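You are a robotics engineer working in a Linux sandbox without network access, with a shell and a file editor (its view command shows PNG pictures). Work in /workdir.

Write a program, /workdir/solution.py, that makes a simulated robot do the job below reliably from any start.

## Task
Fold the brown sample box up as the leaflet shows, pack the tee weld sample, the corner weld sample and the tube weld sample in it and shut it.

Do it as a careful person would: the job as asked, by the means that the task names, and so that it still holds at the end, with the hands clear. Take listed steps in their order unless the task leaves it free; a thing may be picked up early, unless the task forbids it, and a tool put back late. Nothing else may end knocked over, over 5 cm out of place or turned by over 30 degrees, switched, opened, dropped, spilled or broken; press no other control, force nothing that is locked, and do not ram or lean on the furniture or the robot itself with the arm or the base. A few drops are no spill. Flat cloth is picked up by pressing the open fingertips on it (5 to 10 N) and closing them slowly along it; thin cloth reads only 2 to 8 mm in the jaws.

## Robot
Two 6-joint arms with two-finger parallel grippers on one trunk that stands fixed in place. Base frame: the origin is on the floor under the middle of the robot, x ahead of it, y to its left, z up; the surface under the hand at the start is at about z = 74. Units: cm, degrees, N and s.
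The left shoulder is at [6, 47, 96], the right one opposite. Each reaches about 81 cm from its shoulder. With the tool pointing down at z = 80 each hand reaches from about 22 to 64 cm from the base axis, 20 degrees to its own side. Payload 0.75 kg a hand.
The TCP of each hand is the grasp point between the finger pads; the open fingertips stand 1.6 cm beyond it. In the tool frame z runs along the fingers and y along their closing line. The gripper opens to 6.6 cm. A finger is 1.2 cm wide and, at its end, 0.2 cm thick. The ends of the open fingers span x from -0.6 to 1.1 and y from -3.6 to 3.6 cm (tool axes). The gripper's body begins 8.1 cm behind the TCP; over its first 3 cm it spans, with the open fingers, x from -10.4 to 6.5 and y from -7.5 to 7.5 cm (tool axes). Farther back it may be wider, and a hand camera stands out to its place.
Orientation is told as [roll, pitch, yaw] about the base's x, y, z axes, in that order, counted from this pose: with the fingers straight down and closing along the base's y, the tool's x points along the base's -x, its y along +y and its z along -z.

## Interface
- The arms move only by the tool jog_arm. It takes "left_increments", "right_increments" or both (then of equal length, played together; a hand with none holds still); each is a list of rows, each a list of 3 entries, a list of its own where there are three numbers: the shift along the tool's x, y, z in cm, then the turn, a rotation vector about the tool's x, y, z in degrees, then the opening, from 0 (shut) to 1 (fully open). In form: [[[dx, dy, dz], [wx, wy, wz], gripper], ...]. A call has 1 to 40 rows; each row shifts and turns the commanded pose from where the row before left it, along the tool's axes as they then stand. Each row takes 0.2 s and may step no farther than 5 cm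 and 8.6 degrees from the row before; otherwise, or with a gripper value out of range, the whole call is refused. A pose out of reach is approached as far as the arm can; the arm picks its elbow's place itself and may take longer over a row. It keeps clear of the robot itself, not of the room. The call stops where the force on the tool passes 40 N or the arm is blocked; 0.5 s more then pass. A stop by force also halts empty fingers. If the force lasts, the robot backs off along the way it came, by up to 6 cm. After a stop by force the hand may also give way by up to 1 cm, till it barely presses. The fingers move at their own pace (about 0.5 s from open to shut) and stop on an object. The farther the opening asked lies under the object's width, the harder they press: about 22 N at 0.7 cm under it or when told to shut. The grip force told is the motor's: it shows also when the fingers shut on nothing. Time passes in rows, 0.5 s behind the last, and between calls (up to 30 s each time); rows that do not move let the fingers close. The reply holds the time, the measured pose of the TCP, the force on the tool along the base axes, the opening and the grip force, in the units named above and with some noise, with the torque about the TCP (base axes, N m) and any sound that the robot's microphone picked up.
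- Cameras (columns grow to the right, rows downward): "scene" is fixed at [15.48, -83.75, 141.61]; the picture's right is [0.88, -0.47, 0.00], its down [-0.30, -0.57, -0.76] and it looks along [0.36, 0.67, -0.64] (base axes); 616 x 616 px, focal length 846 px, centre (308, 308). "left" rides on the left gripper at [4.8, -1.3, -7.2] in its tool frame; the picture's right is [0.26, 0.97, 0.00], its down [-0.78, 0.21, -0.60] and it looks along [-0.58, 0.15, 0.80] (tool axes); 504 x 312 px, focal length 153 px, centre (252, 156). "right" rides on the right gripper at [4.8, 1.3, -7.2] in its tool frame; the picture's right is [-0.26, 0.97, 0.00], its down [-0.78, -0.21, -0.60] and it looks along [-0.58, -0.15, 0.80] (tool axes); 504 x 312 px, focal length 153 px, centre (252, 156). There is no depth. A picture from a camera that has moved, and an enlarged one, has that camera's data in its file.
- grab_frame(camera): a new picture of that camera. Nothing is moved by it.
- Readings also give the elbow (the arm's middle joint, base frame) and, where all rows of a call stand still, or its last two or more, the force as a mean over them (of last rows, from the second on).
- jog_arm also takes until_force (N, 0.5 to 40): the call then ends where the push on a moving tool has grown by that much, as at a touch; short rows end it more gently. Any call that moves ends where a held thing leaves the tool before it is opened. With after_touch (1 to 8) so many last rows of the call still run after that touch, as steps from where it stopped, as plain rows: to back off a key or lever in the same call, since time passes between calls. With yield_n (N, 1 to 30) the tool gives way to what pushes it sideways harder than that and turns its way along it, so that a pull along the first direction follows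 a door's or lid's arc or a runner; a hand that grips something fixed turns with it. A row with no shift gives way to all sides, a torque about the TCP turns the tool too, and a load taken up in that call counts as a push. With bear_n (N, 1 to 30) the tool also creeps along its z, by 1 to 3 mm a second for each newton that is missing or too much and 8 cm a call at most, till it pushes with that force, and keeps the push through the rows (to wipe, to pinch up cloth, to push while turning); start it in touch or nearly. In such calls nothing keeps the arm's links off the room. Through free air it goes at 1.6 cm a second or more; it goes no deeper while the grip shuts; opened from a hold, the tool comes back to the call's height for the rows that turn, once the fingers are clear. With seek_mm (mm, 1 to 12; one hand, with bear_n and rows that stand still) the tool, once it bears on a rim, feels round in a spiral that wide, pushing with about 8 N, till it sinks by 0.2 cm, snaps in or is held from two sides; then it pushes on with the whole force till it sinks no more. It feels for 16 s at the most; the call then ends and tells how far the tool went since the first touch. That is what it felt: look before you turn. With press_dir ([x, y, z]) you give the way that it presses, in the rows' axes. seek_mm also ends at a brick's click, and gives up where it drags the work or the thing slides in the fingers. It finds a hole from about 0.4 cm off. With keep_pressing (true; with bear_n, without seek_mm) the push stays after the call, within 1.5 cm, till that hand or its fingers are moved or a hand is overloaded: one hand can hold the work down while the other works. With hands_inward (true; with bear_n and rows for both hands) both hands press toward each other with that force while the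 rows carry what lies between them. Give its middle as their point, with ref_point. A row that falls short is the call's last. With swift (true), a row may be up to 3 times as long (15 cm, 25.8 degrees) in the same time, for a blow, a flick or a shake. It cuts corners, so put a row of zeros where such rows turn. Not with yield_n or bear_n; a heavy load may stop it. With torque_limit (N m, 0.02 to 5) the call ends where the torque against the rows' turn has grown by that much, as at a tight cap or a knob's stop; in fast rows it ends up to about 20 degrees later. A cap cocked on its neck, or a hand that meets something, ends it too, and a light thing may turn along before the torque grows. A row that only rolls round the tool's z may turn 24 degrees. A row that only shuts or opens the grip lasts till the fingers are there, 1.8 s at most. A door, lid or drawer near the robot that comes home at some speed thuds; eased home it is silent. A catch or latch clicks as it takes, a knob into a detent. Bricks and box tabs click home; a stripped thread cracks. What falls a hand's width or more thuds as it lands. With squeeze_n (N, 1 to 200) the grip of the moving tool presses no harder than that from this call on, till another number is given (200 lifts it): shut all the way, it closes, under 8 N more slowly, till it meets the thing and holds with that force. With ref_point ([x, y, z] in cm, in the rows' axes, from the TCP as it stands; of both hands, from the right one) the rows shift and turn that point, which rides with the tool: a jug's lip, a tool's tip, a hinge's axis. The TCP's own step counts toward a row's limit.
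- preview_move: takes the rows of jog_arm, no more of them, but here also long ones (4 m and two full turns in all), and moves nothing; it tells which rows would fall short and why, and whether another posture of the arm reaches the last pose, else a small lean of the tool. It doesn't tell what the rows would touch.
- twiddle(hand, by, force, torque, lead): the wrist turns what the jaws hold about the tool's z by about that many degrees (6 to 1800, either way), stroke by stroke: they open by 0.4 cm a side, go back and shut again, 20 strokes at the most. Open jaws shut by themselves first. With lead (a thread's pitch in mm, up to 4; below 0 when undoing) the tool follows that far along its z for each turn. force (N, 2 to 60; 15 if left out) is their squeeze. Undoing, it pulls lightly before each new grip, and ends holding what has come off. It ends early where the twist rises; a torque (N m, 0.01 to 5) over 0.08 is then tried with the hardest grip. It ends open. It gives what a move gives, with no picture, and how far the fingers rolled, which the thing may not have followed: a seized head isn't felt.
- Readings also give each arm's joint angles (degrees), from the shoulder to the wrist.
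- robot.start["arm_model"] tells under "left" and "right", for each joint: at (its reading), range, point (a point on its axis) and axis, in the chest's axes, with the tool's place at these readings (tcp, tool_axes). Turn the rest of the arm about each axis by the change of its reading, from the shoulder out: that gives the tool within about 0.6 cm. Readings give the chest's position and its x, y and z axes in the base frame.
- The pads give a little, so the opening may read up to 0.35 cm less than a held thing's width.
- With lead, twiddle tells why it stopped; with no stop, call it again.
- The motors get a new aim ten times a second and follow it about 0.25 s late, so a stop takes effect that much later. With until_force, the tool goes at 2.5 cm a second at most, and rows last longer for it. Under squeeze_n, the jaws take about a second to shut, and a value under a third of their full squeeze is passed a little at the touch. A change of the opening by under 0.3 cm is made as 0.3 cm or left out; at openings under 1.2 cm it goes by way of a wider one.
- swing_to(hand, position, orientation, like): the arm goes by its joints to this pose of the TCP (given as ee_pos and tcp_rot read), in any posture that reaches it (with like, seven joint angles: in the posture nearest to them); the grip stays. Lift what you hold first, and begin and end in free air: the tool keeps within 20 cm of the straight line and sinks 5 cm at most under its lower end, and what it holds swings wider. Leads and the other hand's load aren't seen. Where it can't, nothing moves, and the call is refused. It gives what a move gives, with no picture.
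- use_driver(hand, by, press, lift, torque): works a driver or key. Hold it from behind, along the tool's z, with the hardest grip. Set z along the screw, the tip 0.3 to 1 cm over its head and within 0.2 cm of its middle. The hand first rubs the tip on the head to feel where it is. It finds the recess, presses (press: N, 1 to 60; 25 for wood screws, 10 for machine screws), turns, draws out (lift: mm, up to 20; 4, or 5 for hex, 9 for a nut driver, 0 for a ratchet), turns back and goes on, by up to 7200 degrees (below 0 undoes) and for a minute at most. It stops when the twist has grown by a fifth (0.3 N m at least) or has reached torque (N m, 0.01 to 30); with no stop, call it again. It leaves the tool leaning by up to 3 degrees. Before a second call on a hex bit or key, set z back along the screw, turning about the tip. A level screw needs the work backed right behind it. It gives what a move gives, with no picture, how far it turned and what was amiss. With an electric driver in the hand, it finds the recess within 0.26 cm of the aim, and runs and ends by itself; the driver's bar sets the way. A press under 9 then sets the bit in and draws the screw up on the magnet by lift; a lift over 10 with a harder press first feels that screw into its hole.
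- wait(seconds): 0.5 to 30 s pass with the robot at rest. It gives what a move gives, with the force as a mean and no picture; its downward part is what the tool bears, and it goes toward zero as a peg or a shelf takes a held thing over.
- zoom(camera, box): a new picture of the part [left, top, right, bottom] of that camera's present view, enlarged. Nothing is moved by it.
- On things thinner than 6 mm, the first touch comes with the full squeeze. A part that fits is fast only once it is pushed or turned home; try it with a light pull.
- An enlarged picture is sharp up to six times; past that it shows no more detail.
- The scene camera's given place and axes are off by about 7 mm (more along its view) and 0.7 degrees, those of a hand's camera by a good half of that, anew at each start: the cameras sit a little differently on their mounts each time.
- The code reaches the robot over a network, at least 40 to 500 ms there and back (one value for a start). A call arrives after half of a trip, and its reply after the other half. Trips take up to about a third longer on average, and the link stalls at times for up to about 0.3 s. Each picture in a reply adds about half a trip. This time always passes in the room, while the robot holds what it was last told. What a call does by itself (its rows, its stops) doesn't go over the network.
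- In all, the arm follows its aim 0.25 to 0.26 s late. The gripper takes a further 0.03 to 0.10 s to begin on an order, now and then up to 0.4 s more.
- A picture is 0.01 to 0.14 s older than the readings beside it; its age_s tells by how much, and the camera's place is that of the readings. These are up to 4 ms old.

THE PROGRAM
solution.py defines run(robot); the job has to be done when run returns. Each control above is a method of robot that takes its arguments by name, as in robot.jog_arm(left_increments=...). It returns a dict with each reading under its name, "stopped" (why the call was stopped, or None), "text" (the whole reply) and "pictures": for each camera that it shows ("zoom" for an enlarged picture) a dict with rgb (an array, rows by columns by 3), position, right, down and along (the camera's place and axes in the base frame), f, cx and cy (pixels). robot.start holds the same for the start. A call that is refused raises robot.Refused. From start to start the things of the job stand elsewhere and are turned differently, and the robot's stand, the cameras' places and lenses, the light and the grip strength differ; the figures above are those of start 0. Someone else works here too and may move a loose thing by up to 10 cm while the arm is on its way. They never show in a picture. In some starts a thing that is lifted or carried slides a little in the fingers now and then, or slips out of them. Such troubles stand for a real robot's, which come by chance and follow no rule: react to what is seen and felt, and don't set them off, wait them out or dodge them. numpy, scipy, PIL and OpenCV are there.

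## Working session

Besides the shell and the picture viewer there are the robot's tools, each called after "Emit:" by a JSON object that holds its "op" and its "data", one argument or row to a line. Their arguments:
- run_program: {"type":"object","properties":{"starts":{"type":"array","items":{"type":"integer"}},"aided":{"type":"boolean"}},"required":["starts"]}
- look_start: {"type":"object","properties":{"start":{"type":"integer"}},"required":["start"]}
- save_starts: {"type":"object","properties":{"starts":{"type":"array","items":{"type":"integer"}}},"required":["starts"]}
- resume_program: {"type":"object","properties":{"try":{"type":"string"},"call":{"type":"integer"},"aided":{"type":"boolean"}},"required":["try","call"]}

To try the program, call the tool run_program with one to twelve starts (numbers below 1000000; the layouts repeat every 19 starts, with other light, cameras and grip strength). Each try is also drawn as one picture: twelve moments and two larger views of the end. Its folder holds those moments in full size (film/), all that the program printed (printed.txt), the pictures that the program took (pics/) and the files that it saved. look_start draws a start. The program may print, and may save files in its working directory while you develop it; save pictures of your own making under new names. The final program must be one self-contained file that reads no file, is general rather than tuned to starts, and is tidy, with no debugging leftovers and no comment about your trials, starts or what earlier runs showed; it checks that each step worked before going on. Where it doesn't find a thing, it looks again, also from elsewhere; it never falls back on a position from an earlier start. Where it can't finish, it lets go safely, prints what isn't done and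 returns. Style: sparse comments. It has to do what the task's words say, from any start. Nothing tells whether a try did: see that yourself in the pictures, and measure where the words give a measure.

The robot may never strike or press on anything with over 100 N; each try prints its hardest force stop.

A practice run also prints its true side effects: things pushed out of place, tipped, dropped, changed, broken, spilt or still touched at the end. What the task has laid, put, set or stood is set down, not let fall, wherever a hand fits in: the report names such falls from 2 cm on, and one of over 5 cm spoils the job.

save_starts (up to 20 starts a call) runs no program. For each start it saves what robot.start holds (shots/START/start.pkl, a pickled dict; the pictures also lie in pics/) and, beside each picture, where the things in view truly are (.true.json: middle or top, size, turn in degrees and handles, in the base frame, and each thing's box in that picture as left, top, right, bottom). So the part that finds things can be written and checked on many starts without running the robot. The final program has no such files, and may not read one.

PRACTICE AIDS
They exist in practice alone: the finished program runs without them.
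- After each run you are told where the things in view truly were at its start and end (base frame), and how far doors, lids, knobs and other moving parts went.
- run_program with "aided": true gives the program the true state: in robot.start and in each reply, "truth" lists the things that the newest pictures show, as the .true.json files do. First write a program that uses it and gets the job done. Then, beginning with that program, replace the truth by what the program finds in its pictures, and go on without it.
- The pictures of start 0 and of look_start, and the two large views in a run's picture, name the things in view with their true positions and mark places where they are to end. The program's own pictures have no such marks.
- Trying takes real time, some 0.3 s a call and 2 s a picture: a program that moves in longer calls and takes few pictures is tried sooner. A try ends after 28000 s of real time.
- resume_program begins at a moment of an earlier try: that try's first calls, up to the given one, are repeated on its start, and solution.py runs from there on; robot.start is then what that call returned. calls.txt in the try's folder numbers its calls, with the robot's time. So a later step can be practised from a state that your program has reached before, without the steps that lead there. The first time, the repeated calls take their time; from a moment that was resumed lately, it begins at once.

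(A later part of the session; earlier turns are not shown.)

```bash
cd /workdir; cat src/c_box.py src/d_sight.py
```

```text
# ---------------------------------------------------------------- the box

TABLE = 74.0
HALF_CARD = 0.15
SIDE_X, SIDE_END, EAR_Y, WALL_Y, HEIGHT = 9.15, 13.05, 5.32, 5.65, 3.91
TOP_Y, INNER_Y, INNER_END = 9.56, 10.24, 13.81
WING_X, WING_END, FLAP_Y, FLAP_END = 8.77, 11.83, 19.87, 22.9


def mirrored(half):
    return half + [(-x, y) for x, y in half[::-1]]


def blank_panels():
    """Per panel: parent, direction away from its crease, the crease's distance, outline on the flat blank."""
    panels = {
        'base': (None, None, 0, mirrored([(SIDE_X, -WALL_Y), (SIDE_X, WALL_Y)])),
        'front': ('base', (0, -1), WALL_Y, mirrored([(9.27, -TOP_Y), (9.27, -6.18), (SIDE_X, -WALL_Y)])),
        'top': ('front', (0, -1), TOP_Y, mirrored([(8.85, -INNER_Y), (8.85, -TOP_Y)])),
        'inner': ('top', (0, -1), INNER_Y, mirrored([(8.56, -INNER_END), (8.85, -INNER_Y)])),
        'back': ('base', (0, 1), WALL_Y, mirrored([(SIDE_X, WALL_Y), (SIDE_X, TOP_Y)])),
        'lid': ('back', (0, 1), TOP_Y, mirrored([(WING_X, TOP_Y), (WING_X, FLAP_Y)])),
        'flap': ('lid', (0, 1), FLAP_Y, mirrored([(8.2, FLAP_Y), (7.08, FLAP_END)]))}
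    for s in (1, -1):
        for name, parent, away, crease, outline in (
                ('side', 'base', (s, 0), SIDE_X, [(SIDE_X, -5.33), (SIDE_END, -5.33), (SIDE_END, 5.33), (SIDE_X, 5.33)]),
                ('front ear', ('side', s), (0, -1), EAR_Y,
                 [(9.47, -10.27), (11.82, -10.27), (12.85, -8.28), (12.85, -EAR_Y), (9.47, -EAR_Y)]),
                ('back ear', ('side', s), (0, 1), EAR_Y, [(9.48, EAR_Y), (12.85, EAR_Y), (12.85, 7.95), (11.87, 9.9), (9.48, 9.9)]),
                ('tab', 'inner', None, 0, [(3.46, -14.11), (6.57, -14.11), (6.75, -INNER_END), (3.29, -INNER_END)]),
                ('wing', 'lid', (s, 0), WING_X, [(WING_X, 10.15), (9.35, 10.3), (9.97, 10.71), (10.61, 11.42), (11.23, 12.32),
                                                 (WING_END, 13.56), (WING_END, 17.94), (WING_X, 19.13)])):
            panels[name, s] = (parent, away, crease, [(s * x, y) for x, y in outline][::s])
    return panels


class Panel:
    def __init__(self, parent, away, crease, outline):
        self.parent, self.away = parent, away and vec(*away, 0)
        self.pivot = away and self.away * crease + UP * HALF_CARD
        self.corners = np.c_[outline, np.full(len(outline), HALF_CARD)]
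        sides = np.roll(self.corners, -1, 0) - self.corners
        self.normals = np.array([unit(np.cross(d, UP)) for d in sides])
        counts = (np.linalg.norm(sides, axis=1) / 0.4).astype(int)
        self.rim = np.array([a + d * (i + 0.5) / n for a, d, n in zip(self.corners, sides, counts) for i in range(n)])
        self.rim_normals = np.repeat(self.normals, counts, 0)

    def holds(self, points):
        return (points @ self.normals.T < (self.corners * self.normals).sum(1)).all(-1)


PANELS = {name: Panel(*data) for name, data in blank_panels().items()}
CREASES = [name for name, panel in PANELS.items() if panel.away is not None]


class Box:
    """Place (x, y, yaw) and crease angles. Its own axes: X along the long side, Y towards the lid."""

    def __init__(self, place, angles=()):
        self.place = np.array(place, float)
        self.angles = {**dict.fromkeys(CREASES, 0.), **dict(angles)}
        self.origin, self.axes = vec(*self.place[:2], TABLE), rz(self.place[2])

    def bent(self, angles):
        return Box(self.place, {**self.angles, **angles})

    def world(self, p):
        return self.origin + np.asarray(p, float) @ self.axes.T

    def local(self, p):
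        return (np.asarray(p, float) - self.origin) @ self.axes

    def frames(self):
        frames = {None: (self.axes, self.origin)}
        for name, panel in PANELS.items():
            R, t = frames[panel.parent]
            if self.angles.get(name):
                Q = turn(np.cross(panel.away, UP) * self.angles[name])
                R, t = R @ Q, t + R @ (panel.pivot - Q @ panel.pivot)
            frames[name] = (R, t)
        del frames[None]
        return frames


def card_depth(frames, eye, rays):
    """How far along each ray the nearest panel lies."""
    depth = np.full(len(rays), np.inf)
    for name, (R, t) in frames.items():
        o, d = (eye - t) @ R, rays @ R
        far = (HALF_CARD - o[2]) / np.where(np.abs(d[:, 2]) < 1e-6, 1e-6, d[:, 2])
        depth = np.where((far > 0) & (far < depth) & PANELS[name].holds(o + d * far[:, None]), far, depth)
    return depth


# ---------------------------------------------------------------- pictures

FINGER_EDGES = [[(0.96, 3.27, 1.61), (1.52, 4.31, -1.)], [(0.96, 3.27, 1.61), (-0.06, 3.27, 1.61)],
                [(-0.06, 3.27, 1.61), (-0.96, 3.51, -1.)]]


def sample(image, uv, order=1):
    return map_coordinates(image, [uv[..., 1] - 0.5, uv[..., 0] - 0.5], order=order)


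class View:
    """A picture, sorted into card and table, with the pose that its camera is believed to have."""

    def __init__(self, picture, arm=None):
        self.f, self.centre, self.arm = picture['f'], vec(picture['cx'], picture['cy']), arm
        self.eye = vec(*picture['position'])
        self.axes = np.stack([picture['right'], picture['down'], picture['along']], 1)
        self.given = (self.eye, self.axes)
        if arm:
            p, R = arm.told
            self.q, self.gap = arm.q, arm.gap
            self.given = ((self.eye - p) @ R - TIP, R.T @ self.axes)
        self.rgb = picture['rgb'].astype(np.float32)
        r, g, b = cv2.split(cv2.GaussianBlur(self.rgb, (0, 0), 0.7))
        total = r + g + b + 1
        self.card = (r - b > 0.1 * total) & (r > g) & (g > b) & (r > 45)
        self.table = (g - r > 0.06 * total) & (b - r > 0.05 * total) & (total > 90)
        self.brown = self.card & (r - b > 0.15 * total)
        self.paper = (r >= b - 0.02 * total) & (r - b < 0.12 * total) & (total > 270)
        self.kind = self.card.astype(np.float32) - self.table
        self.tone = self.rgb[..., 0] - 0.3 * self.rgb[..., 2]

    def pose(self, mount, offset=None):
        eye, axes_ = self.given[0] + mount[:3], turn(mount[3:]) @ self.given[1]
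        if self.arm:
            p, R = self.arm.fk(self.q + offset)
            eye, axes_ = p + R @ eye, R @ axes_
        return eye, axes_

    def project(self, points, pose=None):
        eye, axes_ = pose or (self.eye, self.axes)
        d = (points - eye) @ axes_
        return self.centre + self.f * d[..., :2] / np.maximum(d[..., 2:], 0.01)

    def rays(self, uv):
        return np.c_[(uv - self.centre) / self.f, np.ones(len(uv))] @ self.axes.T

    def shows(self, uv, margin=0):
        return ((uv > margin) & (uv < vec(*self.card.shape[::-1]) - margin)).all(-1)

    def outline(self, frames):
        """Rim points that should stand out against the table: panel index, flat point, pixel and outward normal."""
        index, flat, here, beside, out = [], [], [], [], []
        for i, (name, (R, t)) in enumerate(frames.items()):
            rim, normals = PANELS[name].rim, PANELS[name].rim_normals
            along = np.cross(UP, normals)
            away = np.cross(along, rim - (self.eye - t) @ R)
            away *= np.sign((away * normals).sum(1))[:, None]
            points = rim + np.outer(np.sign(away[:, 2]), UP * HALF_CARD)
            index += [i] * len(rim)
            flat.append(points)
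            for store, p in ((here, points), (beside, points + 0.01 * along), (out, points + 1e-3 * away)):
                store.append(self.project(p @ R.T + t))
        index, flat, uv = np.array(index), np.concatenate(flat), np.concatenate(here)
        n = (np.concatenate(beside) - uv)[:, ::-1] * [1, -1]
        n *= (np.sign((n * (np.concatenate(out) - uv)).sum(1)) / (np.linalg.norm(n, axis=1) + 1e-9))[:, None]
        keep = self.shows(uv, 4)
        for step in (0.5, 3.5):
            keep[keep] = np.isinf(card_depth(frames, self.eye, self.rays(uv[keep] + step * n[keep])))
        return index[keep], flat[keep], uv[keep], n[keep]

    def edges(self, uv, n, reach):
        """The nearest step from card to table along each normal: how far off, and whether there is one."""
        s = np.arange(-reach - 3, reach + 3.1, 0.5)
        line = uv[:, None] + n[:, None] * s[:, None]
        kind, tone = sample(self.kind, line, 0), sample(self.tone, line)
        drop = np.maximum(tone[:, 5:-7] - tone[:, 7:-5], 0) * (kind[:, 1:-11] > 0) * (kind[:, 11:-1] < 0)
        s = s[6:-6]
        nearest = s[np.where(drop > 4, np.abs(s), np.inf).argmin(1)]
        drop = drop * (np.abs(s - nearest[:, None]) < 3.1)
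        weight = np.maximum(drop - 0.6 * drop.max(1, initial=0)[:, None], 0)
        return weight @ s / (weight.sum(1) + 1e-9), drop.max(1, initial=0) > 4


def align(views, model, spread, reaches):
    """Fits model(x) -> (box, camera poses) to the outlines. Gives x, its covariance, and outline points matched and missed."""
    x, spread = np.zeros(len(spread)), np.array(spread, float)
    for reach in reaches:
        box, poses = model(x)
        frames, pairs = box.frames(), []
        for view, pose in zip(views, poses):
            view.eye, view.axes = pose
            index, flat, uv, n = view.outline(frames)
            off, found = view.edges(uv, n, reach)
            pairs.append((index[found], flat[found], (uv + n * off[:, None])[found], n[found]))
        scale = max(0.5, reach / 5)

        def misses(x):
            box, poses = model(x)
            R, t = map(np.array, zip(*box.frames().values()))
            return np.concatenate([((view.project(np.einsum('nij,nj->ni', R[index], flat) + t[index], pose) - uv) * n).sum(1)
                                   for view, pose, (index, flat, uv, n) in zip(views, poses, pairs)])

        for _ in range(3):
            miss = misses(x)
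            weight = 1 / (scale**2 + miss**2) / 4
            J = np.array([misses(x + 1e-3 * e) - miss for e in np.eye(len(x))]).T * 1e3
            cover = np.linalg.inv(J.T * weight @ J + np.diag(spread**-2))
            x = x - cover @ (J.T * weight @ miss + x / spread**2)
    box, poses = model(x)
    frames, matched, missed = box.frames(), 0, 0
    for view, pose in zip(views, poses):
        view.eye, view.axes = pose
        _, _, uv, n = view.outline(frames)
        off, found = view.edges(uv, n, 2)
        matched += (found & (np.abs(off) < 1.2)).sum()
        missed += ((sample(view.kind, uv - 3 * n, 0) < 0) | (sample(view.kind, uv + 3 * n, 0) > 0)).sum()
    return x, cover, matched, missed


def place_camera(view, box, shift=2., twist=4., reaches=(40, 25, 15, 8, 4, 2, 2)):
    eye, axes_ = view.eye, view.axes
    return align([view], lambda x: (box, [(eye + x[:3], turn(x[3:]) @ axes_)]), [shift] * 3 + [twist] * 3, reaches)


def place_box(views, box, loose=(), shift=1., reaches=(16, 8, 4, 2, 2)):
    """The box as the views show it; loose tells how many degrees each uncertain crease may be off."""
    loose, poses = dict(loose), [(view.eye, view.axes) for view in views]

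    def model(x):
        return Box(box.place + x[:3], {**box.angles, **{k: box.angles[k] + d for k, d in zip(loose, x[3:])}}), poses

    x, cover, matched, missed = align(views, model, [shift, shift, 4 * shift, *loose.values()], reaches)
    return model(x)[0], matched, missed


GRID = np.stack(np.meshgrid(np.arange(0, 110, 0.5), np.arange(-75, 75, 0.5), [TABLE], indexing='ij'), -1)[:, :, 0]


def from_above(view, image, height=0.):
    return sample(image.astype(np.float32), view.project(GRID + UP * height))


def blank_guesses(views):
    """The likeliest place of the flat blank, and the likeliest with the lid the other way."""
    seen = sum(from_above(view, view.kind) for view in views)
    seen = np.pad(np.clip(seen, -1, 1), 54)
    cells = np.stack(np.meshgrid(*[np.arange(-54, 55) / 2] * 2, [0.], indexing='ij'), -1)[:, :, 0]
    guesses = []
    for yaw in range(0, 360, 4):
        shape = sum(panel.holds(cells @ rz(yaw)) for panel in PANELS.values()).clip(0, 1).astype(np.float32)
        score = cv2.matchTemplate(seen, 2 * shape - cv2.dilate(shape, np.ones((11, 11))), cv2.TM_CCORR)
        guesses.append((score.max(), *GRID[np.unravel_index(score.argmax(), score.shape)][:2], wrap(yaw)))
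    best = max(guesses)
    return [Box(g[1:]) for g in (best, max(g for g in guesses if abs(wrap(g[3] - best[3])) > 120))]


def find_leaflet(views):
    """Balls that cover the leaflet's board, known by its two large drawings and its foot on the table; or None."""
    across = np.arange(-20.5, 21, 0.5)
    drawn = (np.abs(across + 9.7) < 5) | (np.abs(across - 10.4) < 5)
    rows = [('table', 0, -1.2, across), ('paper', 0, 0.9, across), ('brown', 4, 2.3, across[drawn]), ('paper', 4, 2.3, across[~drawn])]
    maps = [np.pad(np.max([from_above(v, getattr(v, kind), z) for v in views], 0), 44) for kind, z, _, _ in rows]
    best = (0.,)
    for yaw in range(-180, 1, 3):
        score = 1
        for seen, (_, _, back, line) in zip(maps, rows):
            cells = np.round(2 * np.c_[line, np.full(len(line), back)] @ rz(yaw)[:2, :2].T).astype(int) + 44
            kernel = np.zeros((89, 89), np.float32)
            kernel[tuple(cells.T)] = 1
            score = score * cv2.matchTemplate(seen, kernel / kernel.sum(), cv2.TM_CCORR)
        best = max(best, (score.max(), *GRID[np.unravel_index(score.argmax(), score.shape)], yaw))
    note('leaflet', np.round(best, 2))
    if best[0] < 0.15:
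        return None
    face = np.array([(a, 0.5 * b + 2, 0.866 * b - 1) for a in np.linspace(-19, 19, 11) for b in np.linspace(1, 28, 8)])
    return np.c_[vec(*best[1:4]) + face @ rz(best[4]).T, np.full(len(face), 3.3)]


def finger_edges(views):
    """Points on the edges of the open fingers: where they are on the hand, their pixels and normals."""
    view = views[0]
    image = np.median([v.rgb[..., 1] for v in views], 0)
    ends = np.array([np.multiply(edge, [1, s, 1]) - TIP for s in (1, -1) for edge in FINGER_EDGES])
    points = ends[:, :1] + np.linspace(0.2, 0.7, 8)[:, None] * (ends[:, 1:] - ends[:, :1])
    inside = np.repeat([[(0.35, 3.6 * s, 0.3) - TIP] for s in (1, -1)], 3, 0)
    best = None
    for rise in np.arange(-1.2, 1.3, 0.2):
        pose = (view.given[0] + view.given[1][:, 2] * rise, view.given[1])
        uv = view.project(points, pose)
        n = np.array([unit(line[-1] - line[0])[::-1] * [1, -1] for line in uv])[:, None]
        n = n * np.sign(((uv - view.project(inside, pose)) * n).sum(-1))[..., None]
        shifts = np.stack(np.meshgrid(*[np.arange(-26, 27.)] * 2), -1).reshape(-1, 1, 1, 2)
        score = (sample(image, uv + shifts + 1.5 * n) - sample(image, uv + shifts - 1.5 * n)).clip(-40, 40).mean((1, 2))
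        if best is None or score.max() > best[0]:
            best = (score.max(), uv + shifts[score.argmax()], n)
    _, uv, n = best
    s = np.arange(-3, 3.1, 0.25)
    line = sample(image, uv[..., None, :] + n[..., None, :] * s[:, None])
    rise = line[..., 4:] - line[..., :-4]
    weight = np.maximum(rise - 0.6 * rise.max(-1, keepdims=True), 1e-9)
    return points, uv + n * (weight @ s[2:-2] / weight.sum(-1))[..., None], n


def calibrate(arms, sightings, boxes):
    """Joint offsets, camera mounts and the blank's places from (view, covariance, index of the place) sightings."""
    fingers = {h: finger_edges([v for v, _, _ in sightings if v.arm is arms[h] and v.gap > 6.4]) for h in HANDS}
    first = {h: next(v for v, _, _ in sightings if v.arm is arms[h]) for h in HANDS}
    noise = np.diag([0.08] * 3 + [0.2] * 3)**2
    whiten = [np.linalg.cholesky(np.linalg.inv(cover + noise)).T for _, cover, _ in sightings]
    spread = np.tile([2.5] * 6 + [0.5] * 3 + [0.4] * 3, 2)

    def misses(x):
        own = dict(zip(HANDS, x[:24].reshape(2, 2, 6)))
        out = [x[:24] / spread]
        for (view, _, k), W in zip(sightings, whiten):
            box, (offset, mount) = Box(boxes[k].place + x[24 + 3 * k:27 + 3 * k]), own[view.arm.name]
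            eye, axes_ = view.pose(mount, offset)
            out.append(W @ np.r_[boxes[k].world(box.local(eye)) - view.eye, turn_of(boxes[k].axes @ box.axes.T @ axes_ @ view.axes.T)])
        for h, (points, uv, n) in fingers.items():
            view, mount = first[h], own[h][1]
            out.append(((view.project(points, (view.given[0] + mount[:3], turn(mount[3:]) @ view.given[1])) - uv) * n).sum(-1).ravel() / 2)
        return np.concatenate(out)

    fit = least_squares(misses, np.zeros(24 + 3 * len(boxes)), loss='soft_l1', f_scale=1.5)
    for h, (offset, mount) in zip(HANDS, fit.x[:24].reshape(2, 2, 6)):
        arms[h].offset, arms[h].mount = offset, mount
    note('calibrated', fit.cost, 'of', len(fit.fun), fit.x)
    return [Box(box.place + d) for box, d in zip(boxes, fit.x[24:].reshape(-1, 3))]
```

```bash
cd /workdir; cat src/e_job.py; cat dev/dbg.py dev/f3.py dev/f1.py dev/mk.sh dev/last.sh dev/mock.py dev/fake.py
```

```text
# ---------------------------------------------------------------- moving about and looking

OTHER = {'left': 'right', 'right': 'left'}


def tool(facing, lean=0., towards=0.):
    """Fingers down with the hand's camera on the side `facing`, the hand then leant over `towards`; both are bearings."""
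    return turn(vec(-sin(towards), cos(towards), 0) * lean) @ rz(facing + 180) @ DOWN


def apart(a, b):
    """The least gap between two sets of balls, over any leading axes."""
    far = (a[..., :3]**2).sum(-1)[..., None] + (b[..., :3]**2).sum(-1)[..., None, :] - 2 * a[..., :3] @ b[..., :3].swapaxes(-1, -2)
    return (np.sqrt(np.maximum(far, 0)) - a[..., 3:] - b[..., None, :, 3]).min((-1, -2))


def in_step(free):
    """The quickest way through a table of which steps of two routes may be held at once, or None."""
    ways = {(0, 0): [(0, 0)]}
    for i, j in np.argwhere(free):
        before = [ways[k] for k in ((i - 1, j - 1), (i - 1, j), (i, j - 1)) if k in ways]
        if before:
            ways[i, j] = min(before, key=len) + [(i, j)]
    return ways.get((free.shape[0] - 1, free.shape[1] - 1))


class Bench:
    def __init__(self, robot):
        self.robot, self.rig = robot, Rig(robot)
        self.box = self.anchor = self.holding = None
        self.leaflet = np.zeros((0, 4))

    def room(self, balls):
        """Clearance of an arm's balls from the table, the robot's stand and the leaflet."""
        body = balls[..., 6:, :]
        stand = np.hypot(np.maximum(body[..., 0] - 17.5, 0), np.maximum(body[..., 2] - 83.5, 0))
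        gap = (np.minimum(stand, body[..., 2] - TABLE) - body[..., 3]).min(-1)
        return np.minimum(gap, apart(balls, self.leaflet)) if len(self.leaflet) else gap

    def card_balls(self):
        if self.box is None:
            return np.array([(40, 0, TABLE, 0.)])
        points = np.concatenate([PANELS[name].rim[::4] @ R.T + t for name, (R, t) in self.box.frames().items()])
        return np.c_[points, np.full(len(points), 0.3)]

    def route(self, arm, p, R, rise, back):
        """Joint angles along a way that goes up and out to the arm's own side, across by the joints, and back down."""
        def leg(p, R, near):
            top = vec(*p[:2], max(p[2], TABLE + rise))
            return [arm.ik(point, R, near) for point in [p] + [top] * int(top[2] > p[2]) + [top + vec(0, arm.side * back, 0)] * (back > 0)]

        end = arm.solve(p, R)
        if end is None:
            raise Trouble('the %s hand cannot reach %s' % (arm.name, np.round(p)))
        knots = leg(*arm.goal, arm.q + arm.offset) + leg(p, R, end)[::-1]
        if any(q is None for q in knots):
            return None
        route = knots[:1]
        for a, b in zip(knots, knots[1:]):
            poses = [arm.fk(a + (b - a) * t) for t in np.linspace(0, 1, 5)]
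            n = max(max(np.linalg.norm(P - p_) / 4, np.linalg.norm(turn_of(R_.T @ Q)) / 14) for (p_, R_), (P, Q) in zip(poses, poses[1:]))
            route += [a + (b - a) * t for t in np.linspace(0, 1, int(np.ceil(4 * n)) + 1)[1:]]
        return route

    def routes(self, hand, goal, card):
        """A hand's routes that keep clear of the room and the card, with the arm's balls along them."""
        arm, found = self.rig[hand], []
        if goal is None:
            return [([None], arm.balls(arm.q + arm.offset, arm.grip)[None])]
        for back in (0, 7, 15):
            clear = []
            for rise in (0, 7, 10, 14, 19, 25):
                route = self.route(arm, *goal[:2], rise, back)
                if route is not None and len(clear) < 2:
                    balls = np.array([arm.balls(q, max(arm.grip, goal[2])) for q in route])
                    gaps = np.c_[self.room(balls) - 1, apart(balls, card) - 1, balls[:, 0, 2] - TABLE - 5]
                    if (gaps > np.minimum(np.minimum(gaps[0], gaps[-1]), 0.5) - 0.4).all():
                        clear.append((route, balls))
            found += clear
        return found

    def travel(self, **goals):
        """Takes hands through free air to (p, R, opening), given in the base frame."""
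        card, best = self.card_balls(), None
        pairs = product(*[self.routes(h, goals.get(h), card) for h in HANDS])
        for (left, a), (right, b) in sorted(pairs, key=lambda pair: max(len(route) for route, _ in pair)):
            if best is None or max(len(left), len(right)) < len(best):
                gaps = apart(a[:, None], b)
                steps = in_step(gaps > min(2.5, gaps[0, 0] - 0.3, gaps[-1, -1] - 0.3))
                if steps and (best is None or len(steps) < len(best)):
                    best = [{'left': left[i], 'right': right[j]} for i, j in steps]
        if best is None:
            raise Trouble('there is no free way for the hands')
        self.rig.play({h: [(*self.rig[h].fk(step[h]), goals[h][2], np.zeros(3)) for step in best[1:] or best] for h in goals}, free=True, swift=True)

    def view(self, hand):
        arm = self.rig[hand]
        view = View(self.robot.grab_frame(camera=hand)['pictures'][hand], arm)
        view.eye, view.axes = view.pose(arm.mount, arm.offset)
        return view

    def sight(self, view, box, **options):
        x, cover, matched, missed = place_camera(view, box, **options)
        return cover if matched > 50 and missed < 0.1 * matched else None

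    def find_blank(self, views):
        scores = []
        for box in blank_guesses(views):
            score = 0
            for view in views:
                pose = (view.eye, view.axes)
                _, _, matched, missed = place_camera(view, box)
                view.eye, view.axes = pose
                score += matched - 2 * missed
            scores.append((score, box))
        score, box = max(scores, key=lambda s: s[0])
        return box if score > 100 else None

    def outlooks(self, hand, count):
        """Postures from which a hand's camera sees much of the blank, unlike each other and in a short round."""
        arm, rng, found = self.rig[hand], np.random.default_rng(0), []
        rim = self.box.world(np.concatenate([PANELS[name].corners for name in PANELS if name != 'base']))
        for _ in range(1500):
            R = tool(rng.uniform(-110, 110) + 90 * arm.side, rng.uniform(0, 35), rng.uniform(0, 360))
            p = self.box.world((0, 4, rng.uniform(8, 18))) + rz(90 * arm.side + rng.uniform(-70, 70))[:, 0] * rng.uniform(0, 26)
            q = arm.solve(p, R)
            if arm.ease(q) > 10 and self.room(arm.balls(q, 1)) > 3:
                d = (rim - p - R @ arm.camera[0]) @ R @ arm.camera[1]
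                u, v = (d[:, :2] / np.maximum(d[:, 2:], 0.1)).T
                seen = (np.abs(u) < 1.55) & (v > -0.97) & ((v < -0.3) | (np.abs(u) < 0.3) & (v < 0.5))
                found.append(((seen / np.maximum(np.linalg.norm(d, axis=1), 22)).sum(), q, p, R))
        found = sorted(found, key=lambda f: -f[0])[:max(len(found) // 4, count)]
        if not found:
            raise Trouble('the %s hand cannot look at the blank' % hand)
        chosen = found[:1]
        while len(chosen) < count:
            chosen.append(max(found, key=lambda f: min(np.linalg.norm((f[1] - c[1]) * [2, 2, 2, 1, 1, 0.5]) for c in chosen)))
        chosen.sort(key=lambda f: f[1][5])
        if abs(chosen[0][1][5] - arm.q[5]) > abs(chosen[-1][1][5] - arm.q[5]):
            chosen.reverse()
        return [(p, R, 1) for _, _, p, R in chosen]

    def aside(self, hand):
        return vec(30, 33 * self.rig[hand].side, TABLE + 20), tool(90 * self.rig[hand].side), 1

    def survey(self):
        """Looks at the flat blank from several sides, which also tells how the arms and cameras truly sit."""
        sightings = []
        for h in HANDS:
            for i, goal in enumerate(self.outlooks(h, 5)):
                self.travel(**{h: goal}, **({} if i else {OTHER[h]: self.aside(OTHER[h])}))
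                view = self.view(h)
                cover = self.sight(view, self.box)
                note(h, 'sighted' if cover is not None else 'lost')
                if cover is not None:
                    sightings.append((view, cover, 0))
        self.box, = calibrate(self.rig.arms, sightings, [self.box])
        for arm in self.rig.arms.values():
            arm.goal = arm.pose()

    def go(self, step=1.5, spin=6., free=False, rest=0, gently=False, **ways):
        """Moves hands through waypoints (p, R, opening, push) given in the box's axes; None keeps a value."""
        B = self.box.axes
        maps = (self.box.world, lambda R: B @ R, float, lambda f: B @ vec(*f))
        ways = {h: [[None if v is None else f(v) for v, f in zip(point, maps)] for point in (way if isinstance(way, list) else [way])]
                for h, way in ways.items()}
        self.rig.move(ways, step, spin, free, rest, gently=gently)
        self.follow()

    def follow(self):
        """The card goes along with the fingertip that holds it down."""
        if self.anchor:
            hand, before = self.anchor
            now = self.rig[hand].pose()[0]
            self.box = Box(self.box.place + (now - before) * [1, 1, 0], self.box.angles)
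            self.anchor = (hand, now)

    def hover(self, **goals):
        self.travel(**{h: (self.box.world(p), self.box.axes @ R, grip) for h, (p, R, grip) in goals.items()})

    def tip(self, hand):
        return self.box.local(self.rig[hand].pose()[0])

    def relook(self, hands, loose=()):
        views = [self.view(h) for h in hands]
        box, matched, missed = place_box(views, self.box, loose)
        note('relook', hands, box.place - self.box.place, matched, missed, {k: round(box.angles[k]) for k in dict(loose)})
        self.box = box


import pickle, base64, zlib
np.set_printoptions(precision=2,suppress=True,linewidth=200)
_log=open('log.txt','w')
def note(*a):
    _log.write(' '.join(str(round(float(x),2)) if isinstance(x,(float,np.floating)) else str(x) for x in a)+'\n'); _log.flush()
def tparse(r):
    t=r.get('truth',[]); t=t['things'] if isinstance(t,dict) else t
    return {x['name'].replace('brown sample box ','').replace('brown sample box','box'):x for x in t}
SHORT={'left side':'ls','right side':'rs','left front ear':'lfe','right front ear':'rfe','left back ear':'lbe','right back ear':'rbe','front wall':'fw','wall top':'wt','inner wall':'iw','back wall':'bw','lid':'lid','left lid wing':'lw','right lid wing':'rw','lid flap':'fl'}
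def angs(T): return ' '.join(f"{s}={T[k]['now']:.0f}" for k,s in SHORT.items() if k in T and abs(T[k]['now'])>.5)+(f" box={T['box']['centre'][:2]}{T['box']['yaw']:.0f}"+(f" TILT {T['box']['tilt']}" if T['box']['tilt'] else '') if 'box' in T else '')
class Spy:
    def __init__(s,robot,n=0): s._r=robot; s.n=n; s.start=robot.start; s.Refused=robot.Refused; s.clock=0
    def __getattr__(s,k):
        f=getattr(s._r,k)
        def g(**kw):
            r=f(**kw); s.n+=1; s.clock=r.get('clock',s.clock)
            for l in r['text'].split('\n'):
                if any(w in l.lower() for w in ('click','thud','sound','heard','crack')): note('  SOUND',l[:150])
            if k=='jog_arm':
                for l in r['text'].split('\n'):
                    if any(w in l for w in ('short','clear','reach','block','itself')): note('  TEXT',l[:300])
            return r
        return g
_scene={}
def snap(j,p=(0,0,2),half=16,tag=''):
    v=_scene['v']; P=j.box.world(p); u,w=v.project(P); s=half*v.f/((P-v.eye)@v.axes[:,2])
    s=min(s,307); u=np.clip(u,s,616-s); w=np.clip(w,s,616-s)
    T=tparse(j.robot.zoom(camera='scene',box=[int(u-s),int(w-s),int(u+s),int(w+s)])); note('SNAP',j.robot.n,f't={j.robot.clock}',tag,angs(T),'err',(j.box.place-[*T['box']['centre'][:2],T['box']['yaw']]).round(1) if 'box' in T else ''); return T
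def where(j,*hs):
    note('  ',*[f"{h[0]} {j.tip(h)} want {j.box.local(j.rig[h].goal[0])} F {j.box.axes.T@j.rig[h].force} g {j.rig[h].gap}" for h in hs or HANDS])
def _plain(o):
    if isinstance(o,dict): return {k:_plain(v) for k,v in o.items()}
    if isinstance(o,list): return [_plain(v) for v in o]
    if isinstance(o,tuple): return tuple(_plain(v) for v in o)
    if type(o).__name__ in ('Box','Arm','Sample','Hold'): return ('@',type(o).__name__,_plain(o.__dict__))
    return o
def _rich(o):
    if isinstance(o,dict): return {k:_rich(v) for k,v in o.items()}
    if isinstance(o,list): return [_rich(v) for v in o]
    if isinstance(o,tuple) and len(o)==3 and isinstance(o[0],str) and o[0]=='@':
        x=globals()[o[1]].__new__(globals()[o[1]]); x.__dict__.update(_rich(o[2])); return x
    if isinstance(o,tuple): return tuple(_rich(v) for v in o)
    return o
def save(j,name):
    d={k:v for k,v in j.__dict__.items() if k not in('robot','rig','sightings')}
    pickle.dump(dict(job=_plain(d),arms=_plain(j.rig.arms),n=j.robot.n,scene=_scene['pic']),open(f'ck_{name}.pkl','wb')); note('CHECKPOINT',name,'call',j.robot.n,'t',j.robot.clock)
def begin(robot,cls):
    if STATE is None:
        j=cls(Spy(robot)); _scene['pic']={**robot.start['pictures']['scene'],'rgb':np.zeros((4,4,3),np.uint8)}
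    else:
        d=pickle.loads(zlib.decompress(base64.b64decode(STATE))); j=cls.__new__(cls); j.__dict__.update(_rich(d['job'])); j.robot=Spy(robot,d['n'])
        j.rig=Rig.__new__(Rig); j.rig.robot=j.robot; j.rig.arms=_rich(d['arms']); j.rig.heard=''; j.rig.take(robot.start); _scene['pic']=d['scene']
    for k in ('anchor','holding'): j.__dict__.setdefault(k,None)
    for a in j.rig.arms.values():
        for k,v in dict(finger=0,drift=np.zeros(6)).items(): a.__dict__.setdefault(k,v)
    _scene['v']=View(_scene['pic'])
    return j
JOB=Lidder
def guard(f):
    def run(robot):
        j=begin(robot,JOB)
        try: f(j)
        except Trouble as e:
            note('TROUBLE',e); snap(j); where(j)
        except Exception:
            import traceback; note(traceback.format_exc()[-700:])
    return run
def carry(self,hand,target,x=0,flip=1):
    self.let_go()
    R=tool(90*flip-90,0,0)
    self.travel(**{OTHER[hand]:self.aside(OTHER[hand])})
    self.hover(**{hand:(vec(x,-5.3,7),R,0.5)})
    self.relook([hand])
    self.go(**{hand:[(vec(x,-5.3,1.6),R,0.5),(None,None,0)]},rest=3,step=1)
    start=self.box; change=np.r_[target[:2]-start.place[:2],wrap(target[2]-start.place[2])]
    boxes=[Box(start.place+change*t) for t in np.linspace(0,1,9)]
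    self.rig.move({hand:[(b.world((x,-5.3,1.6)),b.axes@R) for b in boxes]},step=1,spin=4,rest=2)
    self.box=Box(target,start.angles)
    self.go(**{hand:[(None,None,.5),(None,),(None,),(vec(x,-5.3,8),)]})
    self.relook(HANDS); snap(self,tag='carried')
@guard
def run(j):
    j.box=j.box.bent({k: 90 for k in ('front', 'top', 'inner', ('side', 1), ('side', -1), ('front ear', 1), ('front ear', -1),('back ear',1),('back ear',-1))})
    carry(j,'right',vec(36,-2,-33)); save(j,'carried')
    j.raise_back(); save(j,'back')
    j.wing(-1); save(j,'w1')
    carry(j,'right',vec(32,3,-12))
    j.wing(1); save(j,'w2')
    carry(j,'right',vec(36,-1,-28))
    j.flap_twist(); save(j,'twist')
    j.flap_pinch(); save(j,'flap')
def run(robot):
    j=begin(robot,Folder); S=robot.start
    V=[View(S['pictures']['scene'])]+[View(S['pictures'][h],j.rig[h]) for h in HANDS]
    j.box=j.find_blank(V); note(j.box.place)
    for v in V: j.sight(v,j.box)
    j.leaflet=find_leaflet(V)
    j.survey(); note(j.box.place); snap(j); save(j,'survey')
    j.side(1); save(j,'side1'); j.side(-1); save(j,'sides')
    j.ear(-1,1); j.ear(-1,-1); j.ear(1,1); j.ear(1,-1); snap(j); save(j,'ears')
#!/bin/sh
# mk.sh FILE [checkpoint.pkl]
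cd /workdir; cat src/*.py dev/dbg.py "$1" > solution.py
python3 - "$2" >> solution.py <<'EOP'
import sys,base64,zlib,pickle
if sys.argv[1]:
    b=open(sys.argv[1],'rb').read(); print('STATE=%r'%base64.b64encode(zlib.compress(b)).decode()); print('resume at call',pickle.loads(b)['n'],file=sys.stderr)
else: print('STATE=None')
EOP
python3 -m py_compile solution.py
#!/bin/sh
# last.sh cols width [glob] : show log of newest run and montage its pictures
cd /workdir; d=$(ls -dt runs/* | head -1); echo $d; cat $d/log.txt | cut -c1-220; tail -5 $d/printed.txt; python3 dev/mont.py $1 $2 $(ls $d/pics/*.png | grep -v /000_ | grep -E "${3:-.}" | tail -${4:-30})
exec(open('/workdir/dev/u6.py').read().split("if __name__")[0])
def angs(*a): return ''
def tparse(*a): return ''
def save(j,n): F.report(n)
def guard(f): return f
_n=note
def note(*a):
    if isinstance(a[0],str) and a[0] in ('share',): _n(*a)
F,j=mock(8,Lidder,eval(sys.argv[2]) if len(sys.argv)>2 else None)
exec(open(sys.argv[1]).read()); run(j)
# kinematic stand-in for the robot: checks paths offline
class Fake:
    class Refused(Exception): pass
    def __init__(s,S):
        s.start=S; s.arms={h:Arm(h,S) for h in HANDS}; s.cmd={h:a.told for h,a in s.arms.items()}; s.q={h:a.q for h,a in s.arms.items()}; s.g={h:1. for h in HANDS}; s.clock=0; s.log=[]
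    def reply(s):
        r=dict(s.start,clock=round(s.clock,1),stopped=None,text='')
        for h,a in s.arms.items():
            p,R=s.cmd[h]; q=s.q[h]; k=-a.side
            r[h+'_ee_pos']=list(p); r[h+'_tcp_rot']=Rotation.from_matrix(R@DOWN.T).as_euler('xyz',degrees=True); r[h+'_joint angles']=[k*q[0],q[1],0,q[2],k*q[3],q[4],k*q[5]]; r[h+'_finger_gap']=6.6*s.g[h]
        return r
    def jog_arm(s,**kw):
        rows={h:kw[h+'_increments'] for h in HANDS if h+'_increments' in kw}; n=len(next(iter(rows.values()))); assert all(len(r)==n for r in rows.values()) and 0<n<=40
        for i in range(n):
            for h in rows:
                d,w,g=rows[h][i]; k=3 if kw.get('swift') else 1; assert np.linalg.norm(d)<=5*k and np.linalg.norm(w)<=8.6*k and 0<=g<=1,(d,w,g)
                p,R=s.cmd[h]; s.cmd[h]=(p+R@d,R@turn(w)); s.g[h]=g; a=s.arms[h]; q=a.ik(s.cmd[h][0]+s.cmd[h][1]@TIP,s.cmd[h][1],s.q[h]); assert q is not None; s.q[h]=q
            B={h:s.arms[h].balls(s.q[h],s.g[h]) for h in HANDS}
            s.log.append((s.clock+.2*i,apart(*B.values()),*[s.arms[h].ease(s.q[h]) for h in HANDS],*[(B[h][6:,2]-B[h][6:,3]).min()-74 for h in HANDS]))
        s.clock+=.2*n+.7; return s.reply()
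    def grab_frame(s,camera): return s.reply()
    def zoom(s,**k): return s.reply()
    def wait(s,seconds): s.clock+=seconds; return s.reply()
    def report(s,tag=''):
        if s.log: L=np.array(s.log); print(f'{tag:14s} t={s.clock:.0f} apart/easeL/easeR/lowL/lowR',L.min(0)[1:].round(1)); s.log=[]
```

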